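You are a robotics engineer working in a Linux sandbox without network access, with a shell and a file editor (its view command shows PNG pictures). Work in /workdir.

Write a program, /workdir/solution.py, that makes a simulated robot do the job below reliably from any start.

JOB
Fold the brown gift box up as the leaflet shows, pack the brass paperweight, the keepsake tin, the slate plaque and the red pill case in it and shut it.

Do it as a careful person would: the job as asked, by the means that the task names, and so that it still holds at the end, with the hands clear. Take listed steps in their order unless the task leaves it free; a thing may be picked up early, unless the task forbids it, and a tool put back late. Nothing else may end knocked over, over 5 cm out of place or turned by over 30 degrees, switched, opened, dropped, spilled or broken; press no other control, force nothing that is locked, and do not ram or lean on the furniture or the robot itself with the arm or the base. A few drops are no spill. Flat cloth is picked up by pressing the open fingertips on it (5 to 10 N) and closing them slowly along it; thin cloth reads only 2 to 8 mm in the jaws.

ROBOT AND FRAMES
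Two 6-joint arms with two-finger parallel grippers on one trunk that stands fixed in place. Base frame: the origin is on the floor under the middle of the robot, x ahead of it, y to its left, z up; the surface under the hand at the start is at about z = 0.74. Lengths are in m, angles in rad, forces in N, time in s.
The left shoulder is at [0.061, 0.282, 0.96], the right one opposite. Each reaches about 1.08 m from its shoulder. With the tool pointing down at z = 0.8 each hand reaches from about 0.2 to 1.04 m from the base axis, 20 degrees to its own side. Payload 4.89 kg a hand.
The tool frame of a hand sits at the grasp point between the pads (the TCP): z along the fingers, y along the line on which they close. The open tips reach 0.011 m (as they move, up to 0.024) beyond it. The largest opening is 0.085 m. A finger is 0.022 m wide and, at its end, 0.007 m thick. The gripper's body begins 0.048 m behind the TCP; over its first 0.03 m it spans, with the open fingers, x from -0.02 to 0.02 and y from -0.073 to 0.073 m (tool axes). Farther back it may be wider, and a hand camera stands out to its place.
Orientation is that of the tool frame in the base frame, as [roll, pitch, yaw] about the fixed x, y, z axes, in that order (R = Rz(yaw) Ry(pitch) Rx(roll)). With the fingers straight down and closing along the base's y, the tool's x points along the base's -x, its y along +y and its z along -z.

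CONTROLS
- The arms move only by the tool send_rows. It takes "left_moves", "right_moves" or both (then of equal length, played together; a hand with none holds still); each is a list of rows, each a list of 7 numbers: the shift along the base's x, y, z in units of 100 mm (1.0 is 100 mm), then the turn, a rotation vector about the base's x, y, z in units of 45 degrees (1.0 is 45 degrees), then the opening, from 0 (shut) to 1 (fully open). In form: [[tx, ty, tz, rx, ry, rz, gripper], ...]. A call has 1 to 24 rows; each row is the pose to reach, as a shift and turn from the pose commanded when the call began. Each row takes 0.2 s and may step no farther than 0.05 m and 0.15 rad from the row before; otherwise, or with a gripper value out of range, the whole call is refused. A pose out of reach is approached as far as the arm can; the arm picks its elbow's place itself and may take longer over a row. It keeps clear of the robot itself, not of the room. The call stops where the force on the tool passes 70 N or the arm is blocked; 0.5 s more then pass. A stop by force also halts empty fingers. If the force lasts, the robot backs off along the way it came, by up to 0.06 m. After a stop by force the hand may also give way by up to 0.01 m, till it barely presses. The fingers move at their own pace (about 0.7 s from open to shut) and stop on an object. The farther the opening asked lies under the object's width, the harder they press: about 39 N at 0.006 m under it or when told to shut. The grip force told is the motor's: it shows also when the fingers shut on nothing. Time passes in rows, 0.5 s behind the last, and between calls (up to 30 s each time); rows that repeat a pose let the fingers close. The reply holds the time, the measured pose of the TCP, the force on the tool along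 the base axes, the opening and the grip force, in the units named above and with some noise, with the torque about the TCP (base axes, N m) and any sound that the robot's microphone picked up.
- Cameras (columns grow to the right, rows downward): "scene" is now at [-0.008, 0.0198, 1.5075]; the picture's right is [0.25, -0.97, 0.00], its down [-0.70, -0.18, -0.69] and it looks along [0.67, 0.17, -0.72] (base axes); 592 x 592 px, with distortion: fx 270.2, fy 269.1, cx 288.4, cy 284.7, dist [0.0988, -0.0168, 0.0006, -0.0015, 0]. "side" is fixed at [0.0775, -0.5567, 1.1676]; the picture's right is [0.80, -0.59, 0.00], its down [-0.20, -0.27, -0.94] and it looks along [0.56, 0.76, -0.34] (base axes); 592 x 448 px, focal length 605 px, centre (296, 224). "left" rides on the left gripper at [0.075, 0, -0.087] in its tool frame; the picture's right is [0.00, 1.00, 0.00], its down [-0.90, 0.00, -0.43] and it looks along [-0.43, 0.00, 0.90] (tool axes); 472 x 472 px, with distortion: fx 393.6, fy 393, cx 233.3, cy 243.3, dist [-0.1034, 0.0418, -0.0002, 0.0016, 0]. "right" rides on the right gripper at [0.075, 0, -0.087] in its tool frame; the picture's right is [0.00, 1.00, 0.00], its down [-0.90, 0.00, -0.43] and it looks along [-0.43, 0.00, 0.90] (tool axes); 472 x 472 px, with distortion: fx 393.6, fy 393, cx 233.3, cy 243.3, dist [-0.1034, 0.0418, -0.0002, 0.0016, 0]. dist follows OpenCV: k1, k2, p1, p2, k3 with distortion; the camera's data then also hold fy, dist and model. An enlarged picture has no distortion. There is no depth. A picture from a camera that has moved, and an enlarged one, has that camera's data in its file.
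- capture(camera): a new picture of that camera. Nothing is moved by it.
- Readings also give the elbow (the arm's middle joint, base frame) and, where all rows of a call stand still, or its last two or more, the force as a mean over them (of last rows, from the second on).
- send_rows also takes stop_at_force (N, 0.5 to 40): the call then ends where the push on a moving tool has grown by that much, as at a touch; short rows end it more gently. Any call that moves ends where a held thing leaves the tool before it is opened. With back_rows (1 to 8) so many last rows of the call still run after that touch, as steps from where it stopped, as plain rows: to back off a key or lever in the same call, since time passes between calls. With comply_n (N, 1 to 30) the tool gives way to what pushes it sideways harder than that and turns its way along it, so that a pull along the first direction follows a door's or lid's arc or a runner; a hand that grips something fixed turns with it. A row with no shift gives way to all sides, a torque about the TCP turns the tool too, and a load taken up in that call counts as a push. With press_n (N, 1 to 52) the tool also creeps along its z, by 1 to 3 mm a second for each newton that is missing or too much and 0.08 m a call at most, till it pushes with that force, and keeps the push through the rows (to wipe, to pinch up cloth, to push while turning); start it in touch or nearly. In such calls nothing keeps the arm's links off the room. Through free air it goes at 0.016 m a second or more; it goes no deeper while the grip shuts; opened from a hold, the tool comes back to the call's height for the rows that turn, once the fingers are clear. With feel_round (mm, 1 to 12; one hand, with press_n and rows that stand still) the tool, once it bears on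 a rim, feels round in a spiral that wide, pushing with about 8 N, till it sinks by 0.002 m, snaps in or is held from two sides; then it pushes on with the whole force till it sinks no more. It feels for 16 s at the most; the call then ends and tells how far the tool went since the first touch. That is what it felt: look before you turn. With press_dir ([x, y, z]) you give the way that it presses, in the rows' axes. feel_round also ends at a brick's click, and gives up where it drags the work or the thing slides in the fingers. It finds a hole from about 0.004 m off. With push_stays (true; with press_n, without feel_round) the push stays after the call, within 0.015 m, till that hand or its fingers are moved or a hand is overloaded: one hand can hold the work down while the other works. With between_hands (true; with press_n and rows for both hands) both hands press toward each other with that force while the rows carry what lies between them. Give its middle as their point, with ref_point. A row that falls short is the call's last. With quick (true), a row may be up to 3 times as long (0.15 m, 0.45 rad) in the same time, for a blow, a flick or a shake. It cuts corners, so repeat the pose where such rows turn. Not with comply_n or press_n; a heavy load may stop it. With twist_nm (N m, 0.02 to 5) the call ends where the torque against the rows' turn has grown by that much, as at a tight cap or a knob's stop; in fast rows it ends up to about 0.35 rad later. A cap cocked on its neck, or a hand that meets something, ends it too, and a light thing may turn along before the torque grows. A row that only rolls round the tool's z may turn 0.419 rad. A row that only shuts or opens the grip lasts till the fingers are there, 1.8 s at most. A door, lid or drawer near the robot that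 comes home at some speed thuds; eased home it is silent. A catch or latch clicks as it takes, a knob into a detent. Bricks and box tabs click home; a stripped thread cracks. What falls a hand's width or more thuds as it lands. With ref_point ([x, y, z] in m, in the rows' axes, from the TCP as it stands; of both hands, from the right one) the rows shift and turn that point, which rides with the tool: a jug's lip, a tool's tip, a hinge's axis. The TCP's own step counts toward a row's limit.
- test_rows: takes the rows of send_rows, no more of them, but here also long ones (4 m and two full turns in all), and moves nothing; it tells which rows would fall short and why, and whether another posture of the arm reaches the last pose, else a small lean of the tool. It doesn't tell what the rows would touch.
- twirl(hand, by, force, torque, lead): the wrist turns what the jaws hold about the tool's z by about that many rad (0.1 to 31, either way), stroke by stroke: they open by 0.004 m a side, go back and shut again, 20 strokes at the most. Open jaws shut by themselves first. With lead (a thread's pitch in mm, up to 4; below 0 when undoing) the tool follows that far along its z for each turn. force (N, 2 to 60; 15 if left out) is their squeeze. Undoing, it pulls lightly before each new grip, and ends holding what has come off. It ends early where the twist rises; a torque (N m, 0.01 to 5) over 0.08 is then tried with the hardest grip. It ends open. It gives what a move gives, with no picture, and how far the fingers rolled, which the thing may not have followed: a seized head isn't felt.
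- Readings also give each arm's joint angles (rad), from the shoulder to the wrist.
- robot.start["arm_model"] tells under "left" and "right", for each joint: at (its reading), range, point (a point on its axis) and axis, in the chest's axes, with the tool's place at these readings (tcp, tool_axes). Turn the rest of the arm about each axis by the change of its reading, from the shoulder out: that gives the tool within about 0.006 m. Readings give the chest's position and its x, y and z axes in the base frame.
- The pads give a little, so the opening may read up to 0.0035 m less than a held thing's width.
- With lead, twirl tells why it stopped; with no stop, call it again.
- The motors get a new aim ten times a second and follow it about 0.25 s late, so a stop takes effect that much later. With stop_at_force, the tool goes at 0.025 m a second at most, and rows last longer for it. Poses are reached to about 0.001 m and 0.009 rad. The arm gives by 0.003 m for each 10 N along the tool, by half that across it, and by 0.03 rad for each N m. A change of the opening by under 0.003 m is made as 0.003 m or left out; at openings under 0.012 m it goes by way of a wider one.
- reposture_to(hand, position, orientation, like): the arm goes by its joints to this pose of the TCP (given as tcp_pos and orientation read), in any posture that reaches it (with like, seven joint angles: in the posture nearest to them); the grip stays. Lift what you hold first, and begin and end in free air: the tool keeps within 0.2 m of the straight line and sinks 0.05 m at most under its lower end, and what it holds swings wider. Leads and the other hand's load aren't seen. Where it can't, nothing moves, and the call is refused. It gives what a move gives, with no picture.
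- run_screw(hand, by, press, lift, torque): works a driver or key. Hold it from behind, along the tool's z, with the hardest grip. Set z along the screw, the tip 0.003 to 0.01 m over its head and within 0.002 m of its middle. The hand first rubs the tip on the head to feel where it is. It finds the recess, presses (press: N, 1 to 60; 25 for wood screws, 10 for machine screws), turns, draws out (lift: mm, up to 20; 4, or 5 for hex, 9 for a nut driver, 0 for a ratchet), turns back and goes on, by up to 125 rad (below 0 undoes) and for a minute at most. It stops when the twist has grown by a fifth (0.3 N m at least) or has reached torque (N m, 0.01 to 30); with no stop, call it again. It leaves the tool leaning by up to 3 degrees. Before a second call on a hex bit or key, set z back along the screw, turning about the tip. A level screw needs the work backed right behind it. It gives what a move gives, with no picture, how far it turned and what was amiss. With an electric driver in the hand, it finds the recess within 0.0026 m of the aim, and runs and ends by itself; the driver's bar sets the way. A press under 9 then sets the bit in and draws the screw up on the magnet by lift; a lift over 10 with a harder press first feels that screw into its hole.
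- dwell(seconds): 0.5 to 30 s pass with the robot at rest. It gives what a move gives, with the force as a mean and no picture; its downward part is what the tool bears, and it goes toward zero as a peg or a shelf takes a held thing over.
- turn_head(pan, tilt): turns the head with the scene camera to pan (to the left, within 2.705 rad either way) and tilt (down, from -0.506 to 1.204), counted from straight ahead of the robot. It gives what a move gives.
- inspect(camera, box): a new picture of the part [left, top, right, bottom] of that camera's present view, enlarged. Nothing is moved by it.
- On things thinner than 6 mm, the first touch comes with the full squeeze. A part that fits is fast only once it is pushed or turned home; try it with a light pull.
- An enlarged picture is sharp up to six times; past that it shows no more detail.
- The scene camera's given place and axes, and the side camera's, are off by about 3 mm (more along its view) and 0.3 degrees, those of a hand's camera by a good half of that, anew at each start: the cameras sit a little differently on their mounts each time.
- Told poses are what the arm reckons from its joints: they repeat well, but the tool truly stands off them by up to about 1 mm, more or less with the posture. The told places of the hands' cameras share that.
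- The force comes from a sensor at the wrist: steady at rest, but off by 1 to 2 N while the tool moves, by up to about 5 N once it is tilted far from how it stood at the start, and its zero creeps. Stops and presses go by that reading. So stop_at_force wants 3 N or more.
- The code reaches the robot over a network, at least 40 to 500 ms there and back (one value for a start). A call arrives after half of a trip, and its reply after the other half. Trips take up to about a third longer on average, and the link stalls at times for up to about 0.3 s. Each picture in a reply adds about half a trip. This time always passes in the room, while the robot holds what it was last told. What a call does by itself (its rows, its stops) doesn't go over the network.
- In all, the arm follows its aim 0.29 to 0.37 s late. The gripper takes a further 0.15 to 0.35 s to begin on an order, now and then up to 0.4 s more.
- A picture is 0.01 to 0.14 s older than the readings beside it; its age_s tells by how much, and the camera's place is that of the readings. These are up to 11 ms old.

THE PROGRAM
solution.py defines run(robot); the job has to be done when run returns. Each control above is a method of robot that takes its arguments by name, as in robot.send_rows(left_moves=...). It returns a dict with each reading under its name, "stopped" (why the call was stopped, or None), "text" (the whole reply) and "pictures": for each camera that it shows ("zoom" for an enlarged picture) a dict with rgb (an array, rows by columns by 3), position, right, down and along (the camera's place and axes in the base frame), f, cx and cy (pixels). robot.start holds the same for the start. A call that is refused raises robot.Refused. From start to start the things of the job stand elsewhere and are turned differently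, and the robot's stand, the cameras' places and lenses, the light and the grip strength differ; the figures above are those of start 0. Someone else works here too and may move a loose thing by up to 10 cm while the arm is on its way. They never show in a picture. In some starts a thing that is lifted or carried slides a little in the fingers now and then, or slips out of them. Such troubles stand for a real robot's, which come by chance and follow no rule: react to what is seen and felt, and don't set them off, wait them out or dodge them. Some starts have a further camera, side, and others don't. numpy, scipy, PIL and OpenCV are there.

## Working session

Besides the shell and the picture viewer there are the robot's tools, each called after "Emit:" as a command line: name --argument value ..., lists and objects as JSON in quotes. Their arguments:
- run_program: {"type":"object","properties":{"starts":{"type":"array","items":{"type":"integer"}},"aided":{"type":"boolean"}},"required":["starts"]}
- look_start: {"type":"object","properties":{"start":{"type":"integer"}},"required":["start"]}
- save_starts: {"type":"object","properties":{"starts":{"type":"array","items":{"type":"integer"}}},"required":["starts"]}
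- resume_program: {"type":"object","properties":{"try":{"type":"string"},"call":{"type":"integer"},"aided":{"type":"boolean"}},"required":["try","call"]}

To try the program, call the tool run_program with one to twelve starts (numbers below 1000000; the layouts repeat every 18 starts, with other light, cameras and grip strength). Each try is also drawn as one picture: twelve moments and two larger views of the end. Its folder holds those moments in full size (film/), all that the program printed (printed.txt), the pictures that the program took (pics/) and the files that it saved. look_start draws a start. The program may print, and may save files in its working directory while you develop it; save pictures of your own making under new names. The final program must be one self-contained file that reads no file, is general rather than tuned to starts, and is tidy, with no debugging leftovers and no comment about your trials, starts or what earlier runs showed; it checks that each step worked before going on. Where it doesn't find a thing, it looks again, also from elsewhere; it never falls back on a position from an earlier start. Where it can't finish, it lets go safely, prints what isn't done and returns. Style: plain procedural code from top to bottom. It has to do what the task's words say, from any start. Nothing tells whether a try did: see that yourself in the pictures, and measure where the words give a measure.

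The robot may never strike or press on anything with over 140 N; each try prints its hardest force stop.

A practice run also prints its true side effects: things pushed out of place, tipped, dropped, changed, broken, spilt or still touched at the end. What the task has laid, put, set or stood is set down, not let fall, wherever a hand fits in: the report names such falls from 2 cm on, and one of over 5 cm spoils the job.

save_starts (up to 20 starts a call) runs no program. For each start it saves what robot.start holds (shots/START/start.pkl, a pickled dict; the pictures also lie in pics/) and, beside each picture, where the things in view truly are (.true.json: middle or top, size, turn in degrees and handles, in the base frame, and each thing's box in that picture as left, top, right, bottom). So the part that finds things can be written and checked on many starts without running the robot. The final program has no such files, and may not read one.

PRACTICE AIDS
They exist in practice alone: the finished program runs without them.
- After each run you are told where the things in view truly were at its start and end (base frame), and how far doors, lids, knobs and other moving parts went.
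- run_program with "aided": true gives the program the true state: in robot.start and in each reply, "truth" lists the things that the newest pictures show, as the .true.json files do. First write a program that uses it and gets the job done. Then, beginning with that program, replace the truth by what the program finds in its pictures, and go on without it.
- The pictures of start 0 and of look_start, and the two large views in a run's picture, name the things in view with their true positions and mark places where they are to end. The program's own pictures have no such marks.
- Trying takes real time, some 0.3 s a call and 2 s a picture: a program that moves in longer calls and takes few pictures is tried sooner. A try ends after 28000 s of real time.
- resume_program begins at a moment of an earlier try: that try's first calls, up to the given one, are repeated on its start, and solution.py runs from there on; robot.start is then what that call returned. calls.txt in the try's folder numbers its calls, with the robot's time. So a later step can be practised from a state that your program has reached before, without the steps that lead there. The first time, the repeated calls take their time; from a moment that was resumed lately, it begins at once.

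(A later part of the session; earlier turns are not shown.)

Emit:
run_program --starts '[108,109,110,111,112,113,114,115,116,117,118,119]'

```text
start 108: the program ran to its end; ended at 731 s after 307 calls; force stops 0; side effects: none; picture: runs/049_start108/film.png
truly, at the start (base frame, m): brown gift box middle [0.558, 0.298, 0.741], turned 0.0 degrees; brass paperweight middle [0.7, 0.043, 0.748], turned -29.0 degrees; brown gift box inside top [0.558, 0.299, 0.743], turned 0.0 degrees; keepsake tin middle [0.687, -0.137, 0.749], turned -60.0 degrees; slate plaque middle [0.575, -0.097, 0.748], turned 113.0 degrees; red pill case middle [0.859, 0.092, 0.748], turned -58.0 degrees; brown gift box right back ear middle [0.671, 0.399, 0.741], turned to 0.0 degrees (shut 90.0, open 0.0); brown gift box right lid wing middle [0.661, 0.5, 0.741], turned to 0.0 degrees (shut 90.0, open 0.0); brown gift box back wall middle [0.559, 0.4, 0.741], turned to -0.0 degrees (shut 90.0, open 0.0); brown gift box lid middle [0.559, 0.497, 0.741], turned to 0.0 degrees (shut 90.0, open 0.0); brown gift box right side middle [0.67, 0.297, 0.741], turned to -0.0 degrees (shut 90.0, open 0.0); brown gift box lid flap middle [0.56, 0.589, 0.741], turned to 0.0 degrees (shut 90.0, open 0.0); brown gift box left lid wing middle [0.458, 0.501, 0.741], turned to 0.0 degrees (shut 90.0, open 0.0); brown gift box left back ear middle [0.447, 0.4, 0.741], turned to 0.0 degrees (shut 90.0, open 0.0); brown gift box left side middle [0.446, 0.298, 0.741], turned to -0.0 degrees (shut 90.0, open 0.0); brown gift box right front ear middle [0.67, 0.195, 0.741], turned to -0.0 degrees (shut 90.0, open 0.0)
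truly, at the end (base frame, m): brown gift box middle [0.466, 0.057, 0.741], turned -93.0 degrees; brass paperweight middle [0.494, 0.057, 0.751], turned -62.0 degrees; brown gift box inside top [0.468, 0.057, 0.743], turned -93.0 degrees; keepsake tin middle [0.439, 0.061, 0.752], turned -144.0 degrees; slate plaque middle [0.467, 0.108, 0.751], turned 177.0 degrees; red pill case middle [0.462, 0.009, 0.751], turned -3.0 degrees; gold star middle [0.538, -0.38, 0.77], turned -90.0 degrees; brown gift box right side middle [0.462, -0.03, 0.767], turned to 89.6 degrees (shut 90.0, open 0.0); brown gift box right lid wing middle [0.464, -0.026, 0.77], turned to 87.9 degrees (shut 90.0, open 0.0); blue column middle [0.648, -0.36, 0.767], turned -90.0 degrees; brown gift box left side middle [0.47, 0.143, 0.767], turned to 89.9 degrees (shut 90.0, open 0.0); brown gift box left lid wing middle [0.472, 0.139, 0.77], turned to 88.0 degrees (shut 90.0, open 0.0); brown gift box right back ear middle [0.536, -0.005, 0.767], turned to 90.0 degrees (shut 90.0, open 0.0); silver collar middle [0.613, -0.42, 0.746], turned -90.0 degrees; brown gift box right front ear middle [0.39, 0.003, 0.767], turned to 89.6 degrees (shut 90.0, open 0.0); brown gift box left back ear middle [0.542, 0.111, 0.767], turned to 90.0 degrees (shut 90.0, open 0.0)
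truly, parts that move: brown gift box right back ear turns from 90 (shut) to 0 (open) degrees: 0 at the start, -27.9 to 143.4 on the way, 90 at the end; brown gift box right lid wing turns from 90 (shut) to 0 (open) degrees: 0 at the start, 0 to 97.7 on the way, 87.9 at the end; brown gift box back wall turns from 90 (shut) to 0 (open) degrees: -0 at the start, -1.6 to 90.5 on the way, 90.5 at the end; brown gift box lid turns from 90 (shut) to 0 (open) degrees: 0 at the start, 0 to 91.9 on the way, 91.9 at the end; brown gift box right side turns from 90 (shut) to 0 (open) degrees: -0 at the start, -0 to 146.6 on the way, 89.6 at the end; brown gift box lid flap turns from 90 (shut) to 0 (open) degrees: 0 at the start, 0 to 157.4 on the way, 93.4 at the end; brown gift box left lid wing turns from 90 (shut) to 0 (open) degrees: 0 at the start, 0 to 95.9 on the way, 88 at the end; brown gift box left back ear turns from 90 (shut) to 0 (open) degrees: 0 at the start, -23.7 to 143.3 on the way, 90 at the end
The box is folded, packed and shut.

start 109: the program ran to its end; ended at 623 s after 301 calls; force stops 0; side effects: none; picture: runs/049_start109/film.png
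truly, at the start (base frame, m): brown gift box middle [0.608, 0.148, 0.741], turned 113.0 degrees; brass paperweight middle [0.668, -0.203, 0.748], turned 177.0 degrees; brown gift box inside top [0.606, 0.147, 0.743], turned 113.0 degrees; keepsake tin middle [0.557, -0.144, 0.749], turned -170.0 degrees; slate plaque middle [0.873, -0.203, 0.748], turned -42.0 degrees; red pill case middle [0.813, -0.005, 0.748], turned -47.0 degrees; brown gift box right front ear middle [0.657, 0.291, 0.741], turned to -0.0 degrees (shut 90.0, open 0.0); brown gift box right side middle [0.563, 0.251, 0.741], turned to -0.0 degrees (shut 90.0, open 0.0); blue column middle [0.648, -0.46, 0.767], turned -90.0 degrees; brown gift box front wall middle [0.702, 0.188, 0.741], turned to -0.0 degrees (shut 90.0, open 0.0); brown gift box wall top middle [0.728, 0.2, 0.741], turned to -0.0 degrees (shut 90.0, open 0.0); brown gift box inner wall middle [0.754, 0.211, 0.741], turned to -0.0 degrees (shut 90.0, open 0.0); brown gift box right back ear middle [0.47, 0.21, 0.741], turned to 0.0 degrees (shut 90.0, open 0.0); wide foot ring middle [0.698, -0.515, 0.747], turned -90.0 degrees; gold star middle [0.538, -0.48, 0.77], turned -90.0 degrees; silver collar middle [0.613, -0.52, 0.746], turned -90.0 degrees
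truly, at the end (base frame, m): brown gift box middle [0.464, 0.057, 0.741], turned -93.0 degrees; brass paperweight middle [0.494, 0.056, 0.751], turned 94.0 degrees; brown gift box inside top [0.466, 0.057, 0.743], turned -93.0 degrees; keepsake tin middle [0.438, 0.06, 0.752], turned 108.0 degrees; slate plaque middle [0.467, 0.109, 0.751], turned -3.0 degrees; red pill case middle [0.461, 0.01, 0.751], turned -3.0 degrees; brown gift box right side middle [0.46, -0.029, 0.767], turned to 89.8 degrees (shut 90.0, open 0.0); brown gift box right lid wing middle [0.463, -0.025, 0.77], turned to 87.9 degrees (shut 90.0, open 0.0); brown gift box left side middle [0.468, 0.144, 0.767], turned to 89.8 degrees (shut 90.0, open 0.0); brown gift box left lid wing middle [0.471, 0.14, 0.77], turned to 87.9 degrees (shut 90.0, open 0.0); brown gift box right back ear middle [0.535, -0.004, 0.767], turned to 89.8 degrees (shut 90.0, open 0.0); brown gift box right front ear middle [0.388, 0.004, 0.767], turned to 89.6 degrees (shut 90.0, open 0.0); brown gift box left back ear middle [0.54, 0.112, 0.767], turned to 89.8 degrees (shut 90.0, open 0.0); gold star middle [0.538, -0.48, 0.77], turned -90.0 degrees; brown gift box left front ear middle [0.394, 0.118, 0.767], turned to 89.6 degrees (shut 90.0, open 0.0); brown gift box lid middle [0.469, 0.057, 0.789], turned to 92.1 degrees (shut 90.0, open 0.0)
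truly, parts that move: brown gift box right front ear turns from 90 (shut) to 0 (open) degrees: -0 at the start, -27.9 to 145.4 on the way, 89.6 at the end; brown gift box right side turns from 90 (shut) to 0 (open) degrees: -0 at the start, -0 to 146.6 on the way, 89.8 at the end; brown gift box front wall turns from 90 (shut) to 0 (open) degrees: -0 at the start, -0 to 90.6 on the way, 89.5 at the end; brown gift box wall top turns from 90 (shut) to 0 (open) degrees: -0 at the start, -1.4 to 95.1 on the way, 93.2 at the end; brown gift box inner wall turns from 90 (shut) to 0 (open) degrees: -0 at the start, -0 to 133.4 on the way, 86 at the end; brown gift box right back ear turns from 90 (shut) to 0 (open) degrees: 0 at the start, -27.9 to 147.5 on the way, 89.8 at the end; brown gift box right lid wing turns from 90 (shut) to 0 (open) degrees: 0 at the start, 0 to 95.4 on the way, 87.9 at the end; brown gift box left back ear turns from 90 (shut) to 0 (open) degrees: 0 at the start, -27.9 to 143.2 on the way, 89.8 at the end
The box is folded, packed and shut.

start 110: the program ran to its end; ended at 632 s after 277 calls; force stops 0; side effects: none; picture: runs/049_start110/film.png
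truly, at the start (base frame, m): brown gift box middle [0.534, 0.083, 0.741], turned -95.0 degrees; brass paperweight middle [0.603, -0.203, 0.748], turned 76.0 degrees; brown gift box inside top [0.536, 0.082, 0.743], turned -95.0 degrees; keepsake tin middle [0.497, -0.188, 0.749], turned -98.0 degrees; slate plaque middle [0.695, -0.197, 0.748], turned -159.0 degrees; red pill case middle [0.77, -0.308, 0.748], turned -66.0 degrees; blue column middle [0.598, -0.51, 0.767], turned -90.0 degrees; brown gift box left back ear middle [0.644, 0.186, 0.741], turned to 0.0 degrees (shut 90.0, open 0.0); brown gift box back wall middle [0.636, 0.074, 0.741], turned to -0.0 degrees (shut 90.0, open 0.0); brown gift box left side middle [0.543, 0.194, 0.741], turned to -0.0 degrees (shut 90.0, open 0.0); brown gift box left lid wing middle [0.744, 0.167, 0.741], turned to 0.0 degrees (shut 90.0, open 0.0); brown gift box lid middle [0.732, 0.066, 0.741], turned to 0.0 degrees (shut 90.0, open 0.0); wide foot ring middle [0.648, -0.565, 0.747], turned -90.0 degrees; gold star middle [0.488, -0.53, 0.77], turned -90.0 degrees; silver collar middle [0.563, -0.57, 0.746], turned -90.0 degrees; brown gift box left front ear middle [0.441, 0.202, 0.741], turned to -0.0 degrees (shut 90.0, open 0.0)
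truly, at the end (base frame, m): brown gift box middle [0.467, 0.058, 0.741], turned -92.0 degrees; brass paperweight middle [0.499, 0.058, 0.751], turned -48.0 degrees; brown gift box inside top [0.468, 0.058, 0.743], turned -92.0 degrees; keepsake tin middle [0.443, 0.061, 0.752], turned -177.0 degrees; slate plaque middle [0.47, 0.111, 0.751], turned 176.0 degrees; red pill case middle [0.465, 0.011, 0.751], turned -3.0 degrees; brown gift box right side middle [0.463, -0.029, 0.767], turned to 89.6 degrees (shut 90.0, open 0.0); brown gift box right lid wing middle [0.466, -0.025, 0.77], turned to 87.9 degrees (shut 90.0, open 0.0); brown gift box left side middle [0.47, 0.144, 0.767], turned to 89.9 degrees (shut 90.0, open 0.0); brown gift box left lid wing middle [0.473, 0.141, 0.77], turned to 88.0 degrees (shut 90.0, open 0.0); brown gift box right back ear middle [0.537, -0.003, 0.767], turned to 89.6 degrees (shut 90.0, open 0.0); brown gift box right front ear middle [0.391, 0.004, 0.767], turned to 89.6 degrees (shut 90.0, open 0.0); brown gift box left back ear middle [0.542, 0.113, 0.767], turned to 89.6 degrees (shut 90.0, open 0.0); brown gift box left front ear middle [0.396, 0.118, 0.767], turned to 89.6 degrees (shut 90.0, open 0.0); wheel guard middle [0.568, 0.635, 0.773], turned 0.0 degrees; brown gift box lid middle [0.472, 0.058, 0.79], turned to 92.4 degrees (shut 90.0, open 0.0)
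truly, parts that move: brown gift box left back ear turns from 90 (shut) to 0 (open) degrees: 0 at the start, -27.9 to 143 on the way, 89.6 at the end; brown gift box back wall turns from 90 (shut) to 0 (open) degrees: -0 at the start, -0.5 to 89.8 on the way, 89.8 at the end; brown gift box left side turns from 90 (shut) to 0 (open) degrees: -0 at the start, -0 to 146.6 on the way, 89.9 at the end; brown gift box left lid wing turns from 90 (shut) to 0 (open) degrees: 0 at the start, 0 to 95.8 on the way, 88 at the end; brown gift box lid turns from 90 (shut) to 0 (open) degrees: 0 at the start, 0 to 92.4 on the way, 92.4 at the end; brown gift box left front ear turns from 90 (shut) to 0 (open) degrees: -0 at the start, -27.9 to 144.5 on the way, 89.6 at the end; brown gift box right back ear turns from 90 (shut) to 0 (open) degrees: 0 at the start, -27.9 to 144.2 on the way, 89.6 at the end; brown gift box right side turns from 90 (shut) to 0 (open) degrees: -0 at the start, -0 to 146.5 on the way, 89.6 at the end
The box is folded, packed and shut.

start 111: the program ran to its end; ended at 695 s after 344 calls; force stops 0; side effects: none; picture: runs/049_start111/film.png
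truly, at the start (base frame, m): brown gift box middle [0.671, 0.169, 0.741], turned 116.0 degrees; brass paperweight middle [0.793, -0.126, 0.748], turned 146.0 degrees; brown gift box inside top [0.67, 0.169, 0.743], turned 116.0 degrees; keepsake tin middle [0.837, -0.003, 0.749], turned 65.0 degrees; slate plaque middle [0.697, -0.046, 0.748], turned 5.0 degrees; red pill case middle [0.668, -0.135, 0.748], turned 134.0 degrees; brown gift box right back ear middle [0.531, 0.225, 0.741], turned to 0.0 degrees (shut 90.0, open 0.0); brown gift box right side middle [0.622, 0.27, 0.741], turned to -0.0 degrees (shut 90.0, open 0.0); blue column middle [0.598, -0.36, 0.767], turned -90.0 degrees; brown gift box left lid wing middle [0.534, -0.011, 0.741], turned to 0.0 degrees (shut 90.0, open 0.0); brown gift box right lid wing middle [0.445, 0.172, 0.741], turned to 0.0 degrees (shut 90.0, open 0.0); brown gift box back wall middle [0.579, 0.125, 0.741], turned to -0.0 degrees (shut 90.0, open 0.0); gold star middle [0.488, -0.38, 0.77], turned -90.0 degrees; brown gift box right front ear middle [0.714, 0.315, 0.741], turned to -0.0 degrees (shut 90.0, open 0.0); brown gift box left back ear middle [0.629, 0.024, 0.741], turned to 0.0 degrees (shut 90.0, open 0.0); brown gift box lid middle [0.492, 0.082, 0.741], turned to 0.0 degrees (shut 90.0, open 0.0)
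truly, at the end (base frame, m): brown gift box middle [0.465, 0.054, 0.741], turned -92.0 degrees; brass paperweight middle [0.494, 0.053, 0.751], turned 105.0 degrees; brown gift box inside top [0.467, 0.054, 0.743], turned -92.0 degrees; keepsake tin middle [0.439, 0.054, 0.752], turned -16.0 degrees; slate plaque middle [0.465, 0.105, 0.751], turned -1.0 degrees; red pill case middle [0.464, 0.006, 0.751], turned 180.0 degrees; gold star middle [0.488, -0.38, 0.77], turned -90.0 degrees; blue column middle [0.598, -0.36, 0.767], turned -90.0 degrees; brown gift box right side middle [0.463, -0.033, 0.767], turned to 89.7 degrees (shut 90.0, open 0.0); brown gift box right lid wing middle [0.465, -0.029, 0.77], turned to 87.9 degrees (shut 90.0, open 0.0); brown gift box left side middle [0.467, 0.141, 0.767], turned to 89.5 degrees (shut 90.0, open 0.0); brown gift box left lid wing middle [0.469, 0.137, 0.77], turned to 87.9 degrees (shut 90.0, open 0.0); silver collar middle [0.563, -0.42, 0.746], turned -90.0 degrees; brown gift box right back ear middle [0.537, -0.006, 0.767], turned to 89.9 degrees (shut 90.0, open 0.0); brown gift box right front ear middle [0.39, -0.001, 0.767], turned to 89.6 degrees (shut 90.0, open 0.0); brown gift box left back ear middle [0.54, 0.11, 0.767], turned to 89.9 degrees (shut 90.0, open 0.0)
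truly, parts that move: brown gift box right back ear turns from 90 (shut) to 0 (open) degrees: 0 at the start, -27.8 to 145.5 on the way, 89.9 at the end; brown gift box right side turns from 90 (shut) to 0 (open) degrees: -0 at the start, -0 to 146.2 on the way, 89.7 at the end; brown gift box left lid wing turns from 90 (shut) to 0 (open) degrees: 0 at the start, 0 to 96.2 on the way, 87.9 at the end; brown gift box right lid wing turns from 90 (shut) to 0 (open) degrees: 0 at the start, 0 to 94 on the way, 87.9 at the end; brown gift box back wall turns from 90 (shut) to 0 (open) degrees: -0 at the start, -1.7 to 90.4 on the way, 90.4 at the end; brown gift box right front ear turns from 90 (shut) to 0 (open) degrees: -0 at the start, -27.9 to 145.1 on the way, 89.6 at the end; brown gift box left back ear turns from 90 (shut) to 0 (open) degrees: 0 at the start, -28 to 143.4 on the way, 89.9 at the end; brown gift box lid turns from 90 (shut) to 0 (open) degrees: 0 at the start, 0 to 92 on the way, 92 at the end
The box is folded, packed and shut.

start 112: the program ran to its end; ended at 712 s after 307 calls; force stops 0; side effects: none; picture: runs/049_start112/film.png
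truly, at the start (base frame, m): brown gift box middle [0.645, 0.179, 0.741], turned 1.0 degrees; brass paperweight middle [0.843, -0.082, 0.748], turned 97.0 degrees; brown gift box inside top [0.645, 0.181, 0.743], turned 1.0 degrees; keepsake tin middle [0.502, 0.002, 0.749], turned -24.0 degrees; slate plaque middle [0.726, -0.11, 0.748], turned -36.0 degrees; red pill case middle [0.7, -0.221, 0.748], turned 68.0 degrees; brown gift box left side middle [0.533, 0.177, 0.741], turned to -0.0 degrees (shut 90.0, open 0.0); brown gift box left back ear middle [0.531, 0.279, 0.741], turned to 0.0 degrees (shut 90.0, open 0.0); brown gift box left front ear middle [0.535, 0.074, 0.741], turned to -0.0 degrees (shut 90.0, open 0.0); brown gift box back wall middle [0.643, 0.281, 0.741], turned to -0.0 degrees (shut 90.0, open 0.0); brown gift box front wall middle [0.647, 0.077, 0.741], turned to -0.0 degrees (shut 90.0, open 0.0); brown gift box wall top middle [0.648, 0.048, 0.741], turned to -0.0 degrees (shut 90.0, open 0.0); brown gift box left lid wing middle [0.54, 0.38, 0.741], turned to 0.0 degrees (shut 90.0, open 0.0); brown gift box inner wall middle [0.648, 0.019, 0.741], turned to -0.0 degrees (shut 90.0, open 0.0); brown gift box lid middle [0.642, 0.378, 0.741], turned to 0.0 degrees (shut 90.0, open 0.0); brown gift box right side middle [0.757, 0.181, 0.741], turned to -0.0 degrees (shut 90.0, open 0.0)
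truly, at the end (base frame, m): brown gift box middle [0.466, 0.057, 0.741], turned -93.0 degrees; brass paperweight middle [0.495, 0.058, 0.751], turned 14.0 degrees; brown gift box inside top [0.468, 0.057, 0.743], turned -93.0 degrees; keepsake tin middle [0.441, 0.061, 0.752], turned -106.0 degrees; slate plaque middle [0.47, 0.109, 0.751], turned -3.0 degrees; red pill case middle [0.465, 0.009, 0.751], turned -3.0 degrees; brown gift box right side middle [0.461, -0.03, 0.767], turned to 89.6 degrees (shut 90.0, open 0.0); brown gift box right lid wing middle [0.464, -0.026, 0.77], turned to 87.9 degrees (shut 90.0, open 0.0); brown gift box left side middle [0.471, 0.144, 0.767], turned to 89.6 degrees (shut 90.0, open 0.0); brown gift box left lid wing middle [0.473, 0.139, 0.77], turned to 87.9 degrees (shut 90.0, open 0.0); brown gift box right back ear middle [0.536, -0.005, 0.767], turned to 89.9 degrees (shut 90.0, open 0.0); brown gift box right front ear middle [0.39, 0.004, 0.767], turned to 89.6 degrees (shut 90.0, open 0.0); gold star middle [0.488, -0.48, 0.77], turned -90.0 degrees; blue column middle [0.598, -0.46, 0.767], turned -90.0 degrees; brown gift box left front ear middle [0.396, 0.118, 0.767], turned to 89.6 degrees (shut 90.0, open 0.0); brown gift box left back ear middle [0.542, 0.111, 0.767], turned to 89.9 degrees (shut 90.0, open 0.0)
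truly, parts that move: brown gift box left side turns from 90 (shut) to 0 (open) degrees: -0 at the start, -0 to 144.9 on the way, 89.6 at the end; brown gift box left back ear turns from 90 (shut) to 0 (open) degrees: 0 at the start, -24.1 to 144.4 on the way, 89.9 at the end; brown gift box left front ear turns from 90 (shut) to 0 (open) degrees: -0 at the start, -24.2 to 145.5 on the way, 89.6 at the end; brown gift box back wall turns from 90 (shut) to 0 (open) degrees: -0 at the start, -1.5 to 90.4 on the way, 90.4 at the end; brown gift box front wall turns from 90 (shut) to 0 (open) degrees: -0 at the start, -0 to 90.5 on the way, 89.5 at the end; brown gift box wall top turns from 90 (shut) to 0 (open) degrees: -0 at the start, -1.5 to 95 on the way, 93.2 at the end; brown gift box left lid wing turns from 90 (shut) to 0 (open) degrees: 0 at the start, 0 to 92.7 on the way, 87.9 at the end; brown gift box inner wall turns from 90 (shut) to 0 (open) degrees: -0 at the start, -0 to 134.1 on the way, 86 at the end
The box is folded, packed and shut.

start 113: the program ran to its end; ended at 668 s after 310 calls; force stops 0; side effects: none; picture: runs/049_start113/film.png
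truly, at the start (base frame, m): brown gift box middle [0.594, 0.166, 0.741], turned 110.0 degrees; brass paperweight middle [0.632, -0.057, 0.748], turned 108.0 degrees; brown gift box inside top [0.593, 0.165, 0.743], turned 110.0 degrees; keepsake tin middle [0.715, -0.048, 0.749], turned -144.0 degrees; slate plaque middle [0.542, -0.07, 0.748], turned -64.0 degrees; red pill case middle [0.722, -0.151, 0.748], turned -179.0 degrees; brown gift box right front ear middle [0.653, 0.306, 0.741], turned to -0.0 degrees (shut 90.0, open 0.0); brown gift box right side middle [0.556, 0.271, 0.741], turned to -0.0 degrees (shut 90.0, open 0.0); brown gift box front wall middle [0.691, 0.201, 0.741], turned to -0.0 degrees (shut 90.0, open 0.0); brown gift box wall top middle [0.718, 0.21, 0.741], turned to -0.0 degrees (shut 90.0, open 0.0); brown gift box inner wall middle [0.744, 0.22, 0.741], turned to -0.0 degrees (shut 90.0, open 0.0); box leaflet middle [0.823, 0.543, 0.873], turned -95.0 degrees; blue column middle [0.548, -0.46, 0.767], turned -90.0 degrees; brown gift box left back ear middle [0.537, 0.026, 0.741], turned to 0.0 degrees (shut 90.0, open 0.0); brown gift box right back ear middle [0.461, 0.236, 0.741], turned to 0.0 degrees (shut 90.0, open 0.0); brown gift box left lid wing middle [0.439, 0.001, 0.741], turned to 0.0 degrees (shut 90.0, open 0.0)
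truly, at the end (base frame, m): brown gift box middle [0.468, 0.056, 0.741], turned -93.0 degrees; brass paperweight middle [0.497, 0.057, 0.751], turned 65.0 degrees; brown gift box inside top [0.469, 0.056, 0.743], turned -93.0 degrees; keepsake tin middle [0.44, 0.059, 0.752], turned 153.0 degrees; slate plaque middle [0.471, 0.106, 0.751], turned -3.0 degrees; red pill case middle [0.466, 0.008, 0.751], turned 178.0 degrees; brown gift box right side middle [0.463, -0.031, 0.767], turned to 89.6 degrees (shut 90.0, open 0.0); brown gift box right lid wing middle [0.466, -0.027, 0.77], turned to 87.9 degrees (shut 90.0, open 0.0); brown gift box left side middle [0.472, 0.143, 0.767], turned to 89.6 degrees (shut 90.0, open 0.0); brown gift box left lid wing middle [0.474, 0.138, 0.77], turned to 87.9 degrees (shut 90.0, open 0.0); brown gift box right back ear middle [0.538, -0.006, 0.767], turned to 90.0 degrees (shut 90.0, open 0.0); blue column middle [0.548, -0.46, 0.767], turned -90.0 degrees; brown gift box right front ear middle [0.391, 0.002, 0.767], turned to 89.6 degrees (shut 90.0, open 0.0); gold star middle [0.438, -0.48, 0.77], turned -90.0 degrees; brown gift box left front ear middle [0.397, 0.117, 0.767], turned to 89.6 degrees (shut 90.0, open 0.0); brown gift box left back ear middle [0.544, 0.11, 0.767], turned to 90.0 degrees (shut 90.0, open 0.0)
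truly, parts that move: brown gift box right front ear turns from 90 (shut) to 0 (open) degrees: -0 at the start, -27.9 to 143.8 on the way, 89.6 at the end; brown gift box right side turns from 90 (shut) to 0 (open) degrees: -0 at the start, -0 to 146.8 on the way, 89.6 at the end; brown gift box front wall turns from 90 (shut) to 0 (open) degrees: -0 at the start, -0 to 90.6 on the way, 89.5 at the end; brown gift box wall top turns from 90 (shut) to 0 (open) degrees: -0 at the start, -1.5 to 95.1 on the way, 93.3 at the end; brown gift box inner wall turns from 90 (shut) to 0 (open) degrees: -0 at the start, -0 to 135.2 on the way, 85.9 at the end; brown gift box left back ear turns from 90 (shut) to 0 (open) degrees: 0 at the start, -27.9 to 146 on the way, 90 at the end; brown gift box right back ear turns from 90 (shut) to 0 (open) degrees: 0 at the start, -27.9 to 144.4 on the way, 90 at the end; brown gift box left lid wing turns from 90 (shut) to 0 (open) degrees: 0 at the start, 0 to 93.6 on the way, 87.9 at the end
The box is folded, packed and shut.

start 114: the program ran to its end; ended at 620 s after 311 calls; force stops 0; side effects: none; picture: runs/049_start114/film.png
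truly, at the start (base frame, m): brown gift box middle [0.656, 0.187, 0.741], turned 12.0 degrees; brass paperweight middle [0.608, -0.09, 0.748], turned -16.0 degrees; brown gift box inside top [0.656, 0.188, 0.743], turned 12.0 degrees; keepsake tin middle [0.499, -0.091, 0.749], turned -38.0 degrees; slate plaque middle [0.564, -0.179, 0.748], turned 74.0 degrees; red pill case middle [0.736, -0.256, 0.748], turned -38.0 degrees; brown gift box back wall middle [0.635, 0.286, 0.741], turned to -0.0 degrees (shut 90.0, open 0.0); brown gift box right back ear middle [0.744, 0.31, 0.741], turned to 0.0 degrees (shut 90.0, open 0.0); brown gift box right side middle [0.766, 0.21, 0.741], turned to -0.0 degrees (shut 90.0, open 0.0); brown gift box lid middle [0.614, 0.381, 0.741], turned to 0.0 degrees (shut 90.0, open 0.0); brown gift box left back ear middle [0.525, 0.262, 0.741], turned to 0.0 degrees (shut 90.0, open 0.0); brown gift box left side middle [0.547, 0.163, 0.741], turned to -0.0 degrees (shut 90.0, open 0.0); brown gift box right lid wing middle [0.713, 0.406, 0.741], turned to 0.0 degrees (shut 90.0, open 0.0); brown gift box front wall middle [0.678, 0.087, 0.741], turned to -0.0 degrees (shut 90.0, open 0.0); brown gift box right front ear middle [0.787, 0.11, 0.741], turned to -0.0 degrees (shut 90.0, open 0.0); brown gift box left lid wing middle [0.514, 0.363, 0.741], turned to 0.0 degrees (shut 90.0, open 0.0)
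truly, at the end (base frame, m): brown gift box middle [0.464, 0.057, 0.741], turned -92.0 degrees; brass paperweight middle [0.496, 0.056, 0.751], turned -98.0 degrees; brown gift box inside top [0.466, 0.057, 0.743], turned -92.0 degrees; keepsake tin middle [0.438, 0.058, 0.752], turned -80.0 degrees; slate plaque middle [0.467, 0.108, 0.751], turned -2.0 degrees; red pill case middle [0.463, 0.009, 0.751], turned -3.0 degrees; brown gift box right side middle [0.46, -0.029, 0.767], turned to 89.7 degrees (shut 90.0, open 0.0); brown gift box right lid wing middle [0.463, -0.026, 0.77], turned to 87.9 degrees (shut 90.0, open 0.0); brown gift box left side middle [0.468, 0.144, 0.767], turned to 89.6 degrees (shut 90.0, open 0.0); brown gift box left lid wing middle [0.47, 0.14, 0.77], turned to 87.9 degrees (shut 90.0, open 0.0); brown gift box right back ear middle [0.535, -0.004, 0.767], turned to 89.8 degrees (shut 90.0, open 0.0); brown gift box right front ear middle [0.388, 0.003, 0.767], turned to 89.6 degrees (shut 90.0, open 0.0); gold star middle [0.488, -0.48, 0.77], turned -90.0 degrees; blue column middle [0.598, -0.46, 0.767], turned -90.0 degrees; brown gift box left back ear middle [0.54, 0.112, 0.767], turned to 89.8 degrees (shut 90.0, open 0.0); brown gift box left front ear middle [0.393, 0.118, 0.767], turned to 89.6 degrees (shut 90.0, open 0.0)
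truly, parts that move: brown gift box back wall turns from 90 (shut) to 0 (open) degrees: -0 at the start, -0.2 to 90.2 on the way, 90.2 at the end; brown gift box right back ear turns from 90 (shut) to 0 (open) degrees: 0 at the start, -27.9 to 146.2 on the way, 89.8 at the end; brown gift box right side turns from 90 (shut) to 0 (open) degrees: -0 at the start, -0 to 146.7 on the way, 89.7 at the end; brown gift box lid turns from 90 (shut) to 0 (open) degrees: 0 at the start, 0 to 92.4 on the way, 92.4 at the end; brown gift box left back ear turns from 90 (shut) to 0 (open) degrees: 0 at the start, -27.8 to 144.8 on the way, 89.8 at the end; brown gift box left side turns from 90 (shut) to 0 (open) degrees: -0 at the start, -0 to 146.2 on the way, 89.6 at the end; brown gift box right lid wing turns from 90 (shut) to 0 (open) degrees: 0 at the start, 0 to 96.2 on the way, 87.9 at the end; brown gift box front wall turns from 90 (shut) to 0 (open) degrees: -0 at the start, -0 to 90.6 on the way, 89.5 at the end
The box is folded, packed and shut.

start 115: the program ran to its end; ended at 667 s after 317 calls; force stops 0; side effects: none; picture: runs/049_start115/film.png
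truly, at the start (base frame, m): brown gift box middle [0.525, 0.14, 0.741], turned 96.0 degrees; brass paperweight middle [0.77, -0.162, 0.748], turned -132.0 degrees; brown gift box inside top [0.523, 0.14, 0.743], turned 96.0 degrees; keepsake tin middle [0.471, -0.173, 0.749], turned -65.0 degrees; slate plaque middle [0.552, -0.158, 0.748], turned -92.0 degrees; red pill case middle [0.676, -0.092, 0.748], turned 101.0 degrees; brown gift box right front ear middle [0.615, 0.262, 0.741], turned to -0.0 degrees (shut 90.0, open 0.0); brown gift box wall top middle [0.655, 0.154, 0.741], turned to -0.0 degrees (shut 90.0, open 0.0); brown gift box front wall middle [0.627, 0.151, 0.741], turned to -0.0 degrees (shut 90.0, open 0.0); brown gift box right side middle [0.513, 0.251, 0.741], turned to -0.0 degrees (shut 90.0, open 0.0); brown gift box inner wall middle [0.683, 0.157, 0.741], turned to -0.0 degrees (shut 90.0, open 0.0); blue column middle [0.548, -0.46, 0.767], turned -90.0 degrees; brown gift box left side middle [0.537, 0.028, 0.741], turned to -0.0 degrees (shut 90.0, open 0.0); brown gift box right back ear middle [0.412, 0.24, 0.741], turned to 0.0 degrees (shut 90.0, open 0.0); brown gift box left front ear middle [0.639, 0.039, 0.741], turned to -0.0 degrees (shut 90.0, open 0.0); box leaflet middle [0.81, 0.524, 0.873], turned -89.0 degrees
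truly, at the end (base frame, m): brown gift box middle [0.464, 0.057, 0.741], turned -92.0 degrees; brass paperweight middle [0.493, 0.055, 0.751], turned 176.0 degrees; brown gift box inside top [0.465, 0.057, 0.743], turned -92.0 degrees; keepsake tin middle [0.439, 0.058, 0.752], turned -118.0 degrees; slate plaque middle [0.465, 0.108, 0.751], turned -2.0 degrees; red pill case middle [0.46, 0.009, 0.751], turned 178.0 degrees; brown gift box right side middle [0.46, -0.03, 0.767], turned to 89.7 degrees (shut 90.0, open 0.0); brown gift box right lid wing middle [0.463, -0.026, 0.77], turned to 87.9 degrees (shut 90.0, open 0.0); brown gift box left side middle [0.467, 0.144, 0.767], turned to 89.6 degrees (shut 90.0, open 0.0); brown gift box left lid wing middle [0.469, 0.14, 0.77], turned to 87.9 degrees (shut 90.0, open 0.0); brown gift box right back ear middle [0.535, -0.004, 0.767], turned to 90.0 degrees (shut 90.0, open 0.0); blue column middle [0.548, -0.46, 0.767], turned -90.0 degrees; brown gift box right front ear middle [0.388, 0.003, 0.767], turned to 89.6 degrees (shut 90.0, open 0.0); gold star middle [0.438, -0.48, 0.77], turned -90.0 degrees; brown gift box left back ear middle [0.539, 0.112, 0.767], turned to 90.0 degrees (shut 90.0, open 0.0); brown gift box left front ear middle [0.393, 0.117, 0.767], turned to 89.6 degrees (shut 90.0, open 0.0)
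truly, parts that move: brown gift box right front ear turns from 90 (shut) to 0 (open) degrees: -0 at the start, -26.4 to 145.6 on the way, 89.6 at the end; brown gift box wall top turns from 90 (shut) to 0 (open) degrees: -0 at the start, -1.5 to 95.1 on the way, 93.2 at the end; brown gift box front wall turns from 90 (shut) to 0 (open) degrees: -0 at the start, -0 to 91.2 on the way, 89.5 at the end; brown gift box right side turns from 90 (shut) to 0 (open) degrees: -0 at the start, -0 to 145.7 on the way, 89.7 at the end; brown gift box inner wall turns from 90 (shut) to 0 (open) degrees: -0 at the start, -0 to 133.8 on the way, 86 at the end; brown gift box left side turns from 90 (shut) to 0 (open) degrees: -0 at the start, -0 to 146.6 on the way, 89.6 at the end; brown gift box right back ear turns from 90 (shut) to 0 (open) degrees: 0 at the start, -26.3 to 146.3 on the way, 90 at the end; brown gift box left front ear turns from 90 (shut) to 0 (open) degrees: -0 at the start, -27.9 to 143.6 on the way, 89.6 at the end
The box is folded, packed and shut.

start 116: the program ran to its end; ended at 57 s after 29 calls; force stops 0; side effects: none; picture: runs/049_start116/film.png
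truly, at the start (base frame, m): brown gift box middle [0.667, 0.101, 0.741], turned 102.0 degrees; brass paperweight middle [0.746, -0.282, 0.748], turned -160.0 degrees; brown gift box inside top [0.665, 0.101, 0.743], turned 102.0 degrees; keepsake tin middle [0.709, -0.199, 0.749], turned -119.0 degrees; slate plaque middle [0.841, -0.053, 0.748], turned 3.0 degrees; red pill case middle [0.517, -0.178, 0.748], turned -81.0 degrees; brown gift box right back ear middle [0.544, 0.189, 0.741], turned to 0.0 degrees (shut 90.0, open 0.0); brown gift box right lid wing middle [0.448, 0.158, 0.741], turned to 0.0 degrees (shut 90.0, open 0.0); brown gift box back wall middle [0.567, 0.08, 0.741], turned to -0.0 degrees (shut 90.0, open 0.0); brown gift box right side middle [0.644, 0.211, 0.741], turned to -0.0 degrees (shut 90.0, open 0.0); brown gift box lid middle [0.472, 0.06, 0.741], turned to 0.0 degrees (shut 90.0, open 0.0); blue column middle [0.648, -0.51, 0.767], turned -90.0 degrees; brown gift box lid flap middle [0.382, 0.04, 0.741], turned to 0.0 degrees (shut 90.0, open 0.0); brown gift box left back ear middle [0.591, -0.03, 0.741], turned to 0.0 degrees (shut 90.0, open 0.0); gold star middle [0.538, -0.53, 0.77], turned -90.0 degrees; brown gift box left lid wing middle [0.49, -0.04, 0.741], turned to 0.0 degrees (shut 90.0, open 0.0)
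truly, at the end (base frame, m): brown gift box middle [0.667, 0.101, 0.741], turned 102.0 degrees; brass paperweight middle [0.746, -0.282, 0.748], turned -160.0 degrees; brown gift box inside top [0.665, 0.101, 0.743], turned 102.0 degrees; keepsake tin middle [0.709, -0.199, 0.749], turned -119.0 degrees; slate plaque middle [0.891, -0.036, 0.748], turned 5.0 degrees; red pill case middle [0.519, -0.23, 0.748], turned -82.0 degrees; brown gift box left front ear middle [0.79, 0.013, 0.741], turned to -0.0 degrees (shut 90.0, open 0.0); brown gift box inner wall middle [0.823, 0.134, 0.741], turned to -0.0 degrees (shut 90.0, open 0.0); brown gift box wall top middle [0.795, 0.128, 0.741], turned to -0.0 degrees (shut 90.0, open 0.0); brown gift box left side middle [0.69, -0.009, 0.741], turned to -0.0 degrees (shut 90.0, open 0.0); brown gift box front wall middle [0.767, 0.122, 0.741], turned to -0.0 degrees (shut 90.0, open 0.0); brown gift box left back ear middle [0.591, -0.03, 0.741], turned to 0.0 degrees (shut 90.0, open 0.0); brown gift box right front ear middle [0.744, 0.232, 0.741], turned to -0.0 degrees (shut 90.0, open 0.0); brown gift box back wall middle [0.567, 0.08, 0.741], turned to -0.0 degrees (shut 90.0, open 0.0); brown gift box right side middle [0.644, 0.211, 0.741], turned to -0.0 degrees (shut 90.0, open 0.0); brown gift box right lid wing middle [0.448, 0.158, 0.741], turned to 0.0 degrees (shut 90.0, open 0.0)
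truly, parts that move: brown gift box right back ear turns from 90 (shut) to 0 (open) degrees: 0 at the start, 0 to 0 on the way, 0 at the end; brown gift box right lid wing turns from 90 (shut) to 0 (open) degrees: 0 at the start, 0 to 0 on the way, 0 at the end; brown gift box back wall turns from 90 (shut) to 0 (open) degrees: -0 at the start, -0 to -0 on the way, -0 at the end; brown gift box right side turns from 90 (shut) to 0 (open) degrees: -0 at the start, -0 to -0 on the way, -0 at the end; brown gift box lid turns from 90 (shut) to 0 (open) degrees: 0 at the start, 0 to 0 on the way, 0 at the end; brown gift box lid flap turns from 90 (shut) to 0 (open) degrees: 0 at the start, 0 to 0 on the way, 0 at the end; brown gift box left back ear turns from 90 (shut) to 0 (open) degrees: 0 at the start, 0 to 0 on the way, 0 at the end; brown gift box left lid wing turns from 90 (shut) to 0 (open) degrees: 0 at the start, 0 to 0 on the way, 0 at the end
make_room: a pose was out of reach
The hands could not be drawn back: a pose was out of reach
Not done: make room for it, lay it straight, check the room round it, measure it, fold the right side, fold the left side, fold the left ears, fold the right ears, crease the inner wall, crease the front wall, lock the front wall, crease the back wall, bend the left wing, bend the right wing, bend the flap, set the body down, pack the gifts, shut the lid.

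start 117: the program ran to its end; ended at 695 s after 312 calls; force stops 0; side effects: none; picture: runs/049_start117/film.png
truly, at the start (base frame, m): brown gift box middle [0.552, 0.217, 0.741], turned 7.0 degrees; brass paperweight middle [0.733, -0.003, 0.748], turned -144.0 degrees; brown gift box inside top [0.552, 0.218, 0.743], turned 7.0 degrees; keepsake tin middle [0.593, -0.099, 0.749], turned 108.0 degrees; slate plaque middle [0.594, -0.22, 0.748], turned 30.0 degrees; red pill case middle [0.759, -0.108, 0.748], turned 26.0 degrees; blue column middle [0.548, -0.36, 0.767], turned -90.0 degrees; brown gift box right side middle [0.664, 0.23, 0.741], turned to -0.0 degrees (shut 90.0, open 0.0); wide foot ring middle [0.598, -0.415, 0.747], turned -90.0 degrees; brown gift box right front ear middle [0.675, 0.128, 0.741], turned to -0.0 degrees (shut 90.0, open 0.0); brown gift box right back ear middle [0.652, 0.331, 0.741], turned to 0.0 degrees (shut 90.0, open 0.0); brown gift box front wall middle [0.564, 0.115, 0.741], turned to -0.0 degrees (shut 90.0, open 0.0); silver collar middle [0.513, -0.42, 0.746], turned -90.0 degrees; brown gift box back wall middle [0.54, 0.318, 0.741], turned to -0.0 degrees (shut 90.0, open 0.0); brown gift box wall top middle [0.567, 0.086, 0.741], turned to -0.0 degrees (shut 90.0, open 0.0); brown gift box inner wall middle [0.571, 0.058, 0.741], turned to -0.0 degrees (shut 90.0, open 0.0)
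truly, at the end (base frame, m): brown gift box middle [0.465, 0.054, 0.741], turned -93.0 degrees; brass paperweight middle [0.495, 0.053, 0.751], turned 93.0 degrees; brown gift box inside top [0.466, 0.054, 0.743], turned -93.0 degrees; keepsake tin middle [0.438, 0.055, 0.752], turned 55.0 degrees; slate plaque middle [0.466, 0.106, 0.751], turned -3.0 degrees; red pill case middle [0.463, 0.006, 0.751], turned -3.0 degrees; blue column middle [0.548, -0.36, 0.767], turned -90.0 degrees; gold star middle [0.438, -0.38, 0.77], turned -90.0 degrees; brown gift box right side middle [0.46, -0.033, 0.767], turned to 89.7 degrees (shut 90.0, open 0.0); brown gift box right lid wing middle [0.463, -0.029, 0.77], turned to 87.9 degrees (shut 90.0, open 0.0); silver collar middle [0.513, -0.42, 0.746], turned -90.0 degrees; brown gift box left side middle [0.469, 0.141, 0.767], turned to 89.5 degrees (shut 90.0, open 0.0); brown gift box left lid wing middle [0.472, 0.136, 0.77], turned to 87.9 degrees (shut 90.0, open 0.0); brown gift box right back ear middle [0.535, -0.008, 0.767], turned to 89.6 degrees (shut 90.0, open 0.0); wide foot ring middle [0.598, -0.415, 0.747], turned -90.0 degrees; brown gift box right front ear middle [0.388, 0.0, 0.767], turned to 89.6 degrees (shut 90.0, open 0.0)
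truly, parts that move: brown gift box right side turns from 90 (shut) to 0 (open) degrees: -0 at the start, -0 to 146.5 on the way, 89.7 at the end; brown gift box right front ear turns from 90 (shut) to 0 (open) degrees: -0 at the start, -27.9 to 145.4 on the way, 89.6 at the end; brown gift box right back ear turns from 90 (shut) to 0 (open) degrees: 0 at the start, -27.9 to 146.4 on the way, 89.6 at the end; brown gift box front wall turns from 90 (shut) to 0 (open) degrees: -0 at the start, -0 to 90.5 on the way, 89.5 at the end; brown gift box back wall turns from 90 (shut) to 0 (open) degrees: -0 at the start, -0.2 to 89.9 on the way, 89.9 at the end; brown gift box wall top turns from 90 (shut) to 0 (open) degrees: -0 at the start, -1.5 to 95.1 on the way, 93 at the end; brown gift box inner wall turns from 90 (shut) to 0 (open) degrees: -0 at the start, -0 to 133.8 on the way, 86.2 at the end; brown gift box left lid wing turns from 90 (shut) to 0 (open) degrees: 0 at the start, 0 to 96.3 on the way, 87.9 at the end
The box is folded, packed and shut.

start 118: the program ran to its end; ended at 607 s after 302 calls; force stops 0; side effects: none; picture: runs/049_start118/film.png
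truly, at the start (base frame, m): brown gift box middle [0.588, 0.115, 0.741], turned 41.0 degrees; brass paperweight middle [0.538, -0.118, 0.748], turned 59.0 degrees; brown gift box inside top [0.587, 0.116, 0.743], turned 41.0 degrees; keepsake tin middle [0.67, -0.291, 0.749], turned 58.0 degrees; slate plaque middle [0.656, -0.206, 0.748], turned -173.0 degrees; red pill case middle [0.481, -0.285, 0.748], turned -95.0 degrees; brown gift box right side middle [0.673, 0.188, 0.741], turned to -0.0 degrees (shut 90.0, open 0.0); brown gift box right front ear middle [0.74, 0.111, 0.741], turned to -0.0 degrees (shut 90.0, open 0.0); brown gift box front wall middle [0.655, 0.038, 0.741], turned to -0.0 degrees (shut 90.0, open 0.0); blue column middle [0.548, -0.51, 0.767], turned -90.0 degrees; brown gift box wall top middle [0.674, 0.016, 0.741], turned to -0.0 degrees (shut 90.0, open 0.0); brown gift box inner wall middle [0.692, -0.006, 0.741], turned to -0.0 degrees (shut 90.0, open 0.0); wide foot ring middle [0.598, -0.565, 0.747], turned -90.0 degrees; brown gift box right back ear middle [0.606, 0.265, 0.741], turned to 0.0 degrees (shut 90.0, open 0.0); brown gift box back wall middle [0.521, 0.192, 0.741], turned to -0.0 degrees (shut 90.0, open 0.0); brown gift box left side middle [0.503, 0.041, 0.741], turned to -0.0 degrees (shut 90.0, open 0.0)
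truly, at the end (base frame, m): brown gift box middle [0.467, 0.057, 0.741], turned -93.0 degrees; brass paperweight middle [0.499, 0.056, 0.751], turned -24.0 degrees; brown gift box inside top [0.468, 0.057, 0.743], turned -93.0 degrees; keepsake tin middle [0.441, 0.06, 0.752], turned -24.0 degrees; slate plaque middle [0.471, 0.11, 0.751], turned 177.0 degrees; red pill case middle [0.466, 0.01, 0.751], turned -3.0 degrees; brown gift box right side middle [0.463, -0.03, 0.767], turned to 89.6 degrees (shut 90.0, open 0.0); brown gift box right lid wing middle [0.465, -0.026, 0.77], turned to 87.9 degrees (shut 90.0, open 0.0); brown gift box left side middle [0.471, 0.144, 0.767], turned to 89.5 degrees (shut 90.0, open 0.0); brown gift box left lid wing middle [0.473, 0.14, 0.77], turned to 87.9 degrees (shut 90.0, open 0.0); brown gift box right back ear middle [0.537, -0.004, 0.767], turned to 90.0 degrees (shut 90.0, open 0.0); brown gift box right front ear middle [0.391, 0.003, 0.767], turned to 89.6 degrees (shut 90.0, open 0.0); wheel guard middle [0.518, 0.635, 0.773], turned 0.0 degrees; brown gift box left back ear middle [0.542, 0.112, 0.767], turned to 90.0 degrees (shut 90.0, open 0.0); brown gift box left front ear middle [0.396, 0.118, 0.767], turned to 89.6 degrees (shut 90.0, open 0.0); brown gift box lid middle [0.471, 0.057, 0.79], turned to 91.9 degrees (shut 90.0, open 0.0)
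truly, parts that move: brown gift box right side turns from 90 (shut) to 0 (open) degrees: -0 at the start, -0 to 146.8 on the way, 89.6 at the end; brown gift box right front ear turns from 90 (shut) to 0 (open) degrees: -0 at the start, -27.9 to 143.8 on the way, 89.6 at the end; brown gift box front wall turns from 90 (shut) to 0 (open) degrees: -0 at the start, -0 to 90.5 on the way, 89.5 at the end; brown gift box wall top turns from 90 (shut) to 0 (open) degrees: -0 at the start, -1.5 to 95.1 on the way, 93.1 at the end; brown gift box inner wall turns from 90 (shut) to 0 (open) degrees: -0 at the start, -0 to 135.1 on the way, 86.1 at the end; brown gift box right back ear turns from 90 (shut) to 0 (open) degrees: 0 at the start, -27.9 to 144.1 on the way, 90 at the end; brown gift box back wall turns from 90 (shut) to 0 (open) degrees: -0 at the start, -1 to 90.5 on the way, 90.5 at the end; brown gift box left side turns from 90 (shut) to 0 (open) degrees: -0 at the start, -0 to 146.6 on the way, 89.5 at the end
The box is folded, packed and shut.

start 119: the program ran to its end; ended at 774 s after 330 calls; force stops 0; side effects: none; picture: runs/049_start119/film.png
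truly, at the start (base frame, m): brown gift box middle [0.597, 0.229, 0.741], turned 0.0 degrees; brass paperweight middle [0.488, -0.027, 0.748], turned 24.0 degrees; brown gift box inside top [0.597, 0.231, 0.743], turned 0.0 degrees; keepsake tin middle [0.834, -0.032, 0.749], turned 36.0 degrees; slate plaque middle [0.748, 0.023, 0.748], turned 46.0 degrees; red pill case middle [0.743, -0.161, 0.748], turned -147.0 degrees; blue column middle [0.598, -0.36, 0.767], turned -90.0 degrees; brown gift box back wall middle [0.597, 0.331, 0.741], turned to -0.0 degrees (shut 90.0, open 0.0); brown gift box left back ear middle [0.485, 0.331, 0.741], turned to 0.0 degrees (shut 90.0, open 0.0); brown gift box left side middle [0.485, 0.23, 0.741], turned to -0.0 degrees (shut 90.0, open 0.0); brown gift box lid middle [0.598, 0.428, 0.741], turned to 0.0 degrees (shut 90.0, open 0.0); brown gift box left lid wing middle [0.496, 0.432, 0.741], turned to 0.0 degrees (shut 90.0, open 0.0); brown gift box right back ear middle [0.709, 0.331, 0.741], turned to 0.0 degrees (shut 90.0, open 0.0); wide foot ring middle [0.648, -0.415, 0.747], turned -90.0 degrees; brown gift box right side middle [0.709, 0.229, 0.741], turned to -0.0 degrees (shut 90.0, open 0.0); brown gift box right lid wing middle [0.699, 0.431, 0.741], turned to 0.0 degrees (shut 90.0, open 0.0)
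truly, at the end (base frame, m): brown gift box middle [0.467, 0.055, 0.741], turned -92.0 degrees; brass paperweight middle [0.499, 0.055, 0.751], turned -57.0 degrees; brown gift box inside top [0.469, 0.055, 0.743], turned -92.0 degrees; keepsake tin middle [0.443, 0.056, 0.752], turned -45.0 degrees; slate plaque middle [0.47, 0.107, 0.751], turned -1.0 degrees; red pill case middle [0.468, 0.006, 0.751], turned 179.0 degrees; gold star middle [0.488, -0.38, 0.77], turned -90.0 degrees; blue column middle [0.598, -0.36, 0.767], turned -90.0 degrees; brown gift box right side middle [0.465, -0.031, 0.767], turned to 89.7 degrees (shut 90.0, open 0.0); brown gift box right lid wing middle [0.467, -0.027, 0.77], turned to 87.9 degrees (shut 90.0, open 0.0); brown gift box left side middle [0.47, 0.142, 0.767], turned to 89.5 degrees (shut 90.0, open 0.0); brown gift box left lid wing middle [0.472, 0.138, 0.77], turned to 87.9 degrees (shut 90.0, open 0.0); silver collar middle [0.563, -0.42, 0.746], turned -90.0 degrees; brown gift box right back ear middle [0.539, -0.005, 0.767], turned to 90.0 degrees (shut 90.0, open 0.0); brown gift box right front ear middle [0.392, 0.0, 0.767], turned to 89.6 degrees (shut 90.0, open 0.0); brown gift box left back ear middle [0.542, 0.111, 0.767], turned to 90.0 degrees (shut 90.0, open 0.0)
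truly, parts that move: brown gift box back wall turns from 90 (shut) to 0 (open) degrees: -0 at the start, -1.2 to 90.5 on the way, 90.5 at the end; brown gift box left back ear turns from 90 (shut) to 0 (open) degrees: 0 at the start, -27.3 to 144.2 on the way, 90 at the end; brown gift box left side turns from 90 (shut) to 0 (open) degrees: -0 at the start, -0 to 146 on the way, 89.5 at the end; brown gift box lid turns from 90 (shut) to 0 (open) degrees: 0 at the start, 0 to 91.7 on the way, 91.7 at the end; brown gift box left lid wing turns from 90 (shut) to 0 (open) degrees: 0 at the start, 0 to 95.7 on the way, 87.9 at the end; brown gift box right back ear turns from 90 (shut) to 0 (open) degrees: 0 at the start, -27.9 to 145.6 on the way, 90 at the end; brown gift box right side turns from 90 (shut) to 0 (open) degrees: -0 at the start, -0 to 146.5 on the way, 89.7 at the end; brown gift box right lid wing turns from 90 (shut) to 0 (open) degrees: 0 at the start, 0 to 96 on the way, 87.9 at the end
The box is folded, packed and shut.
```

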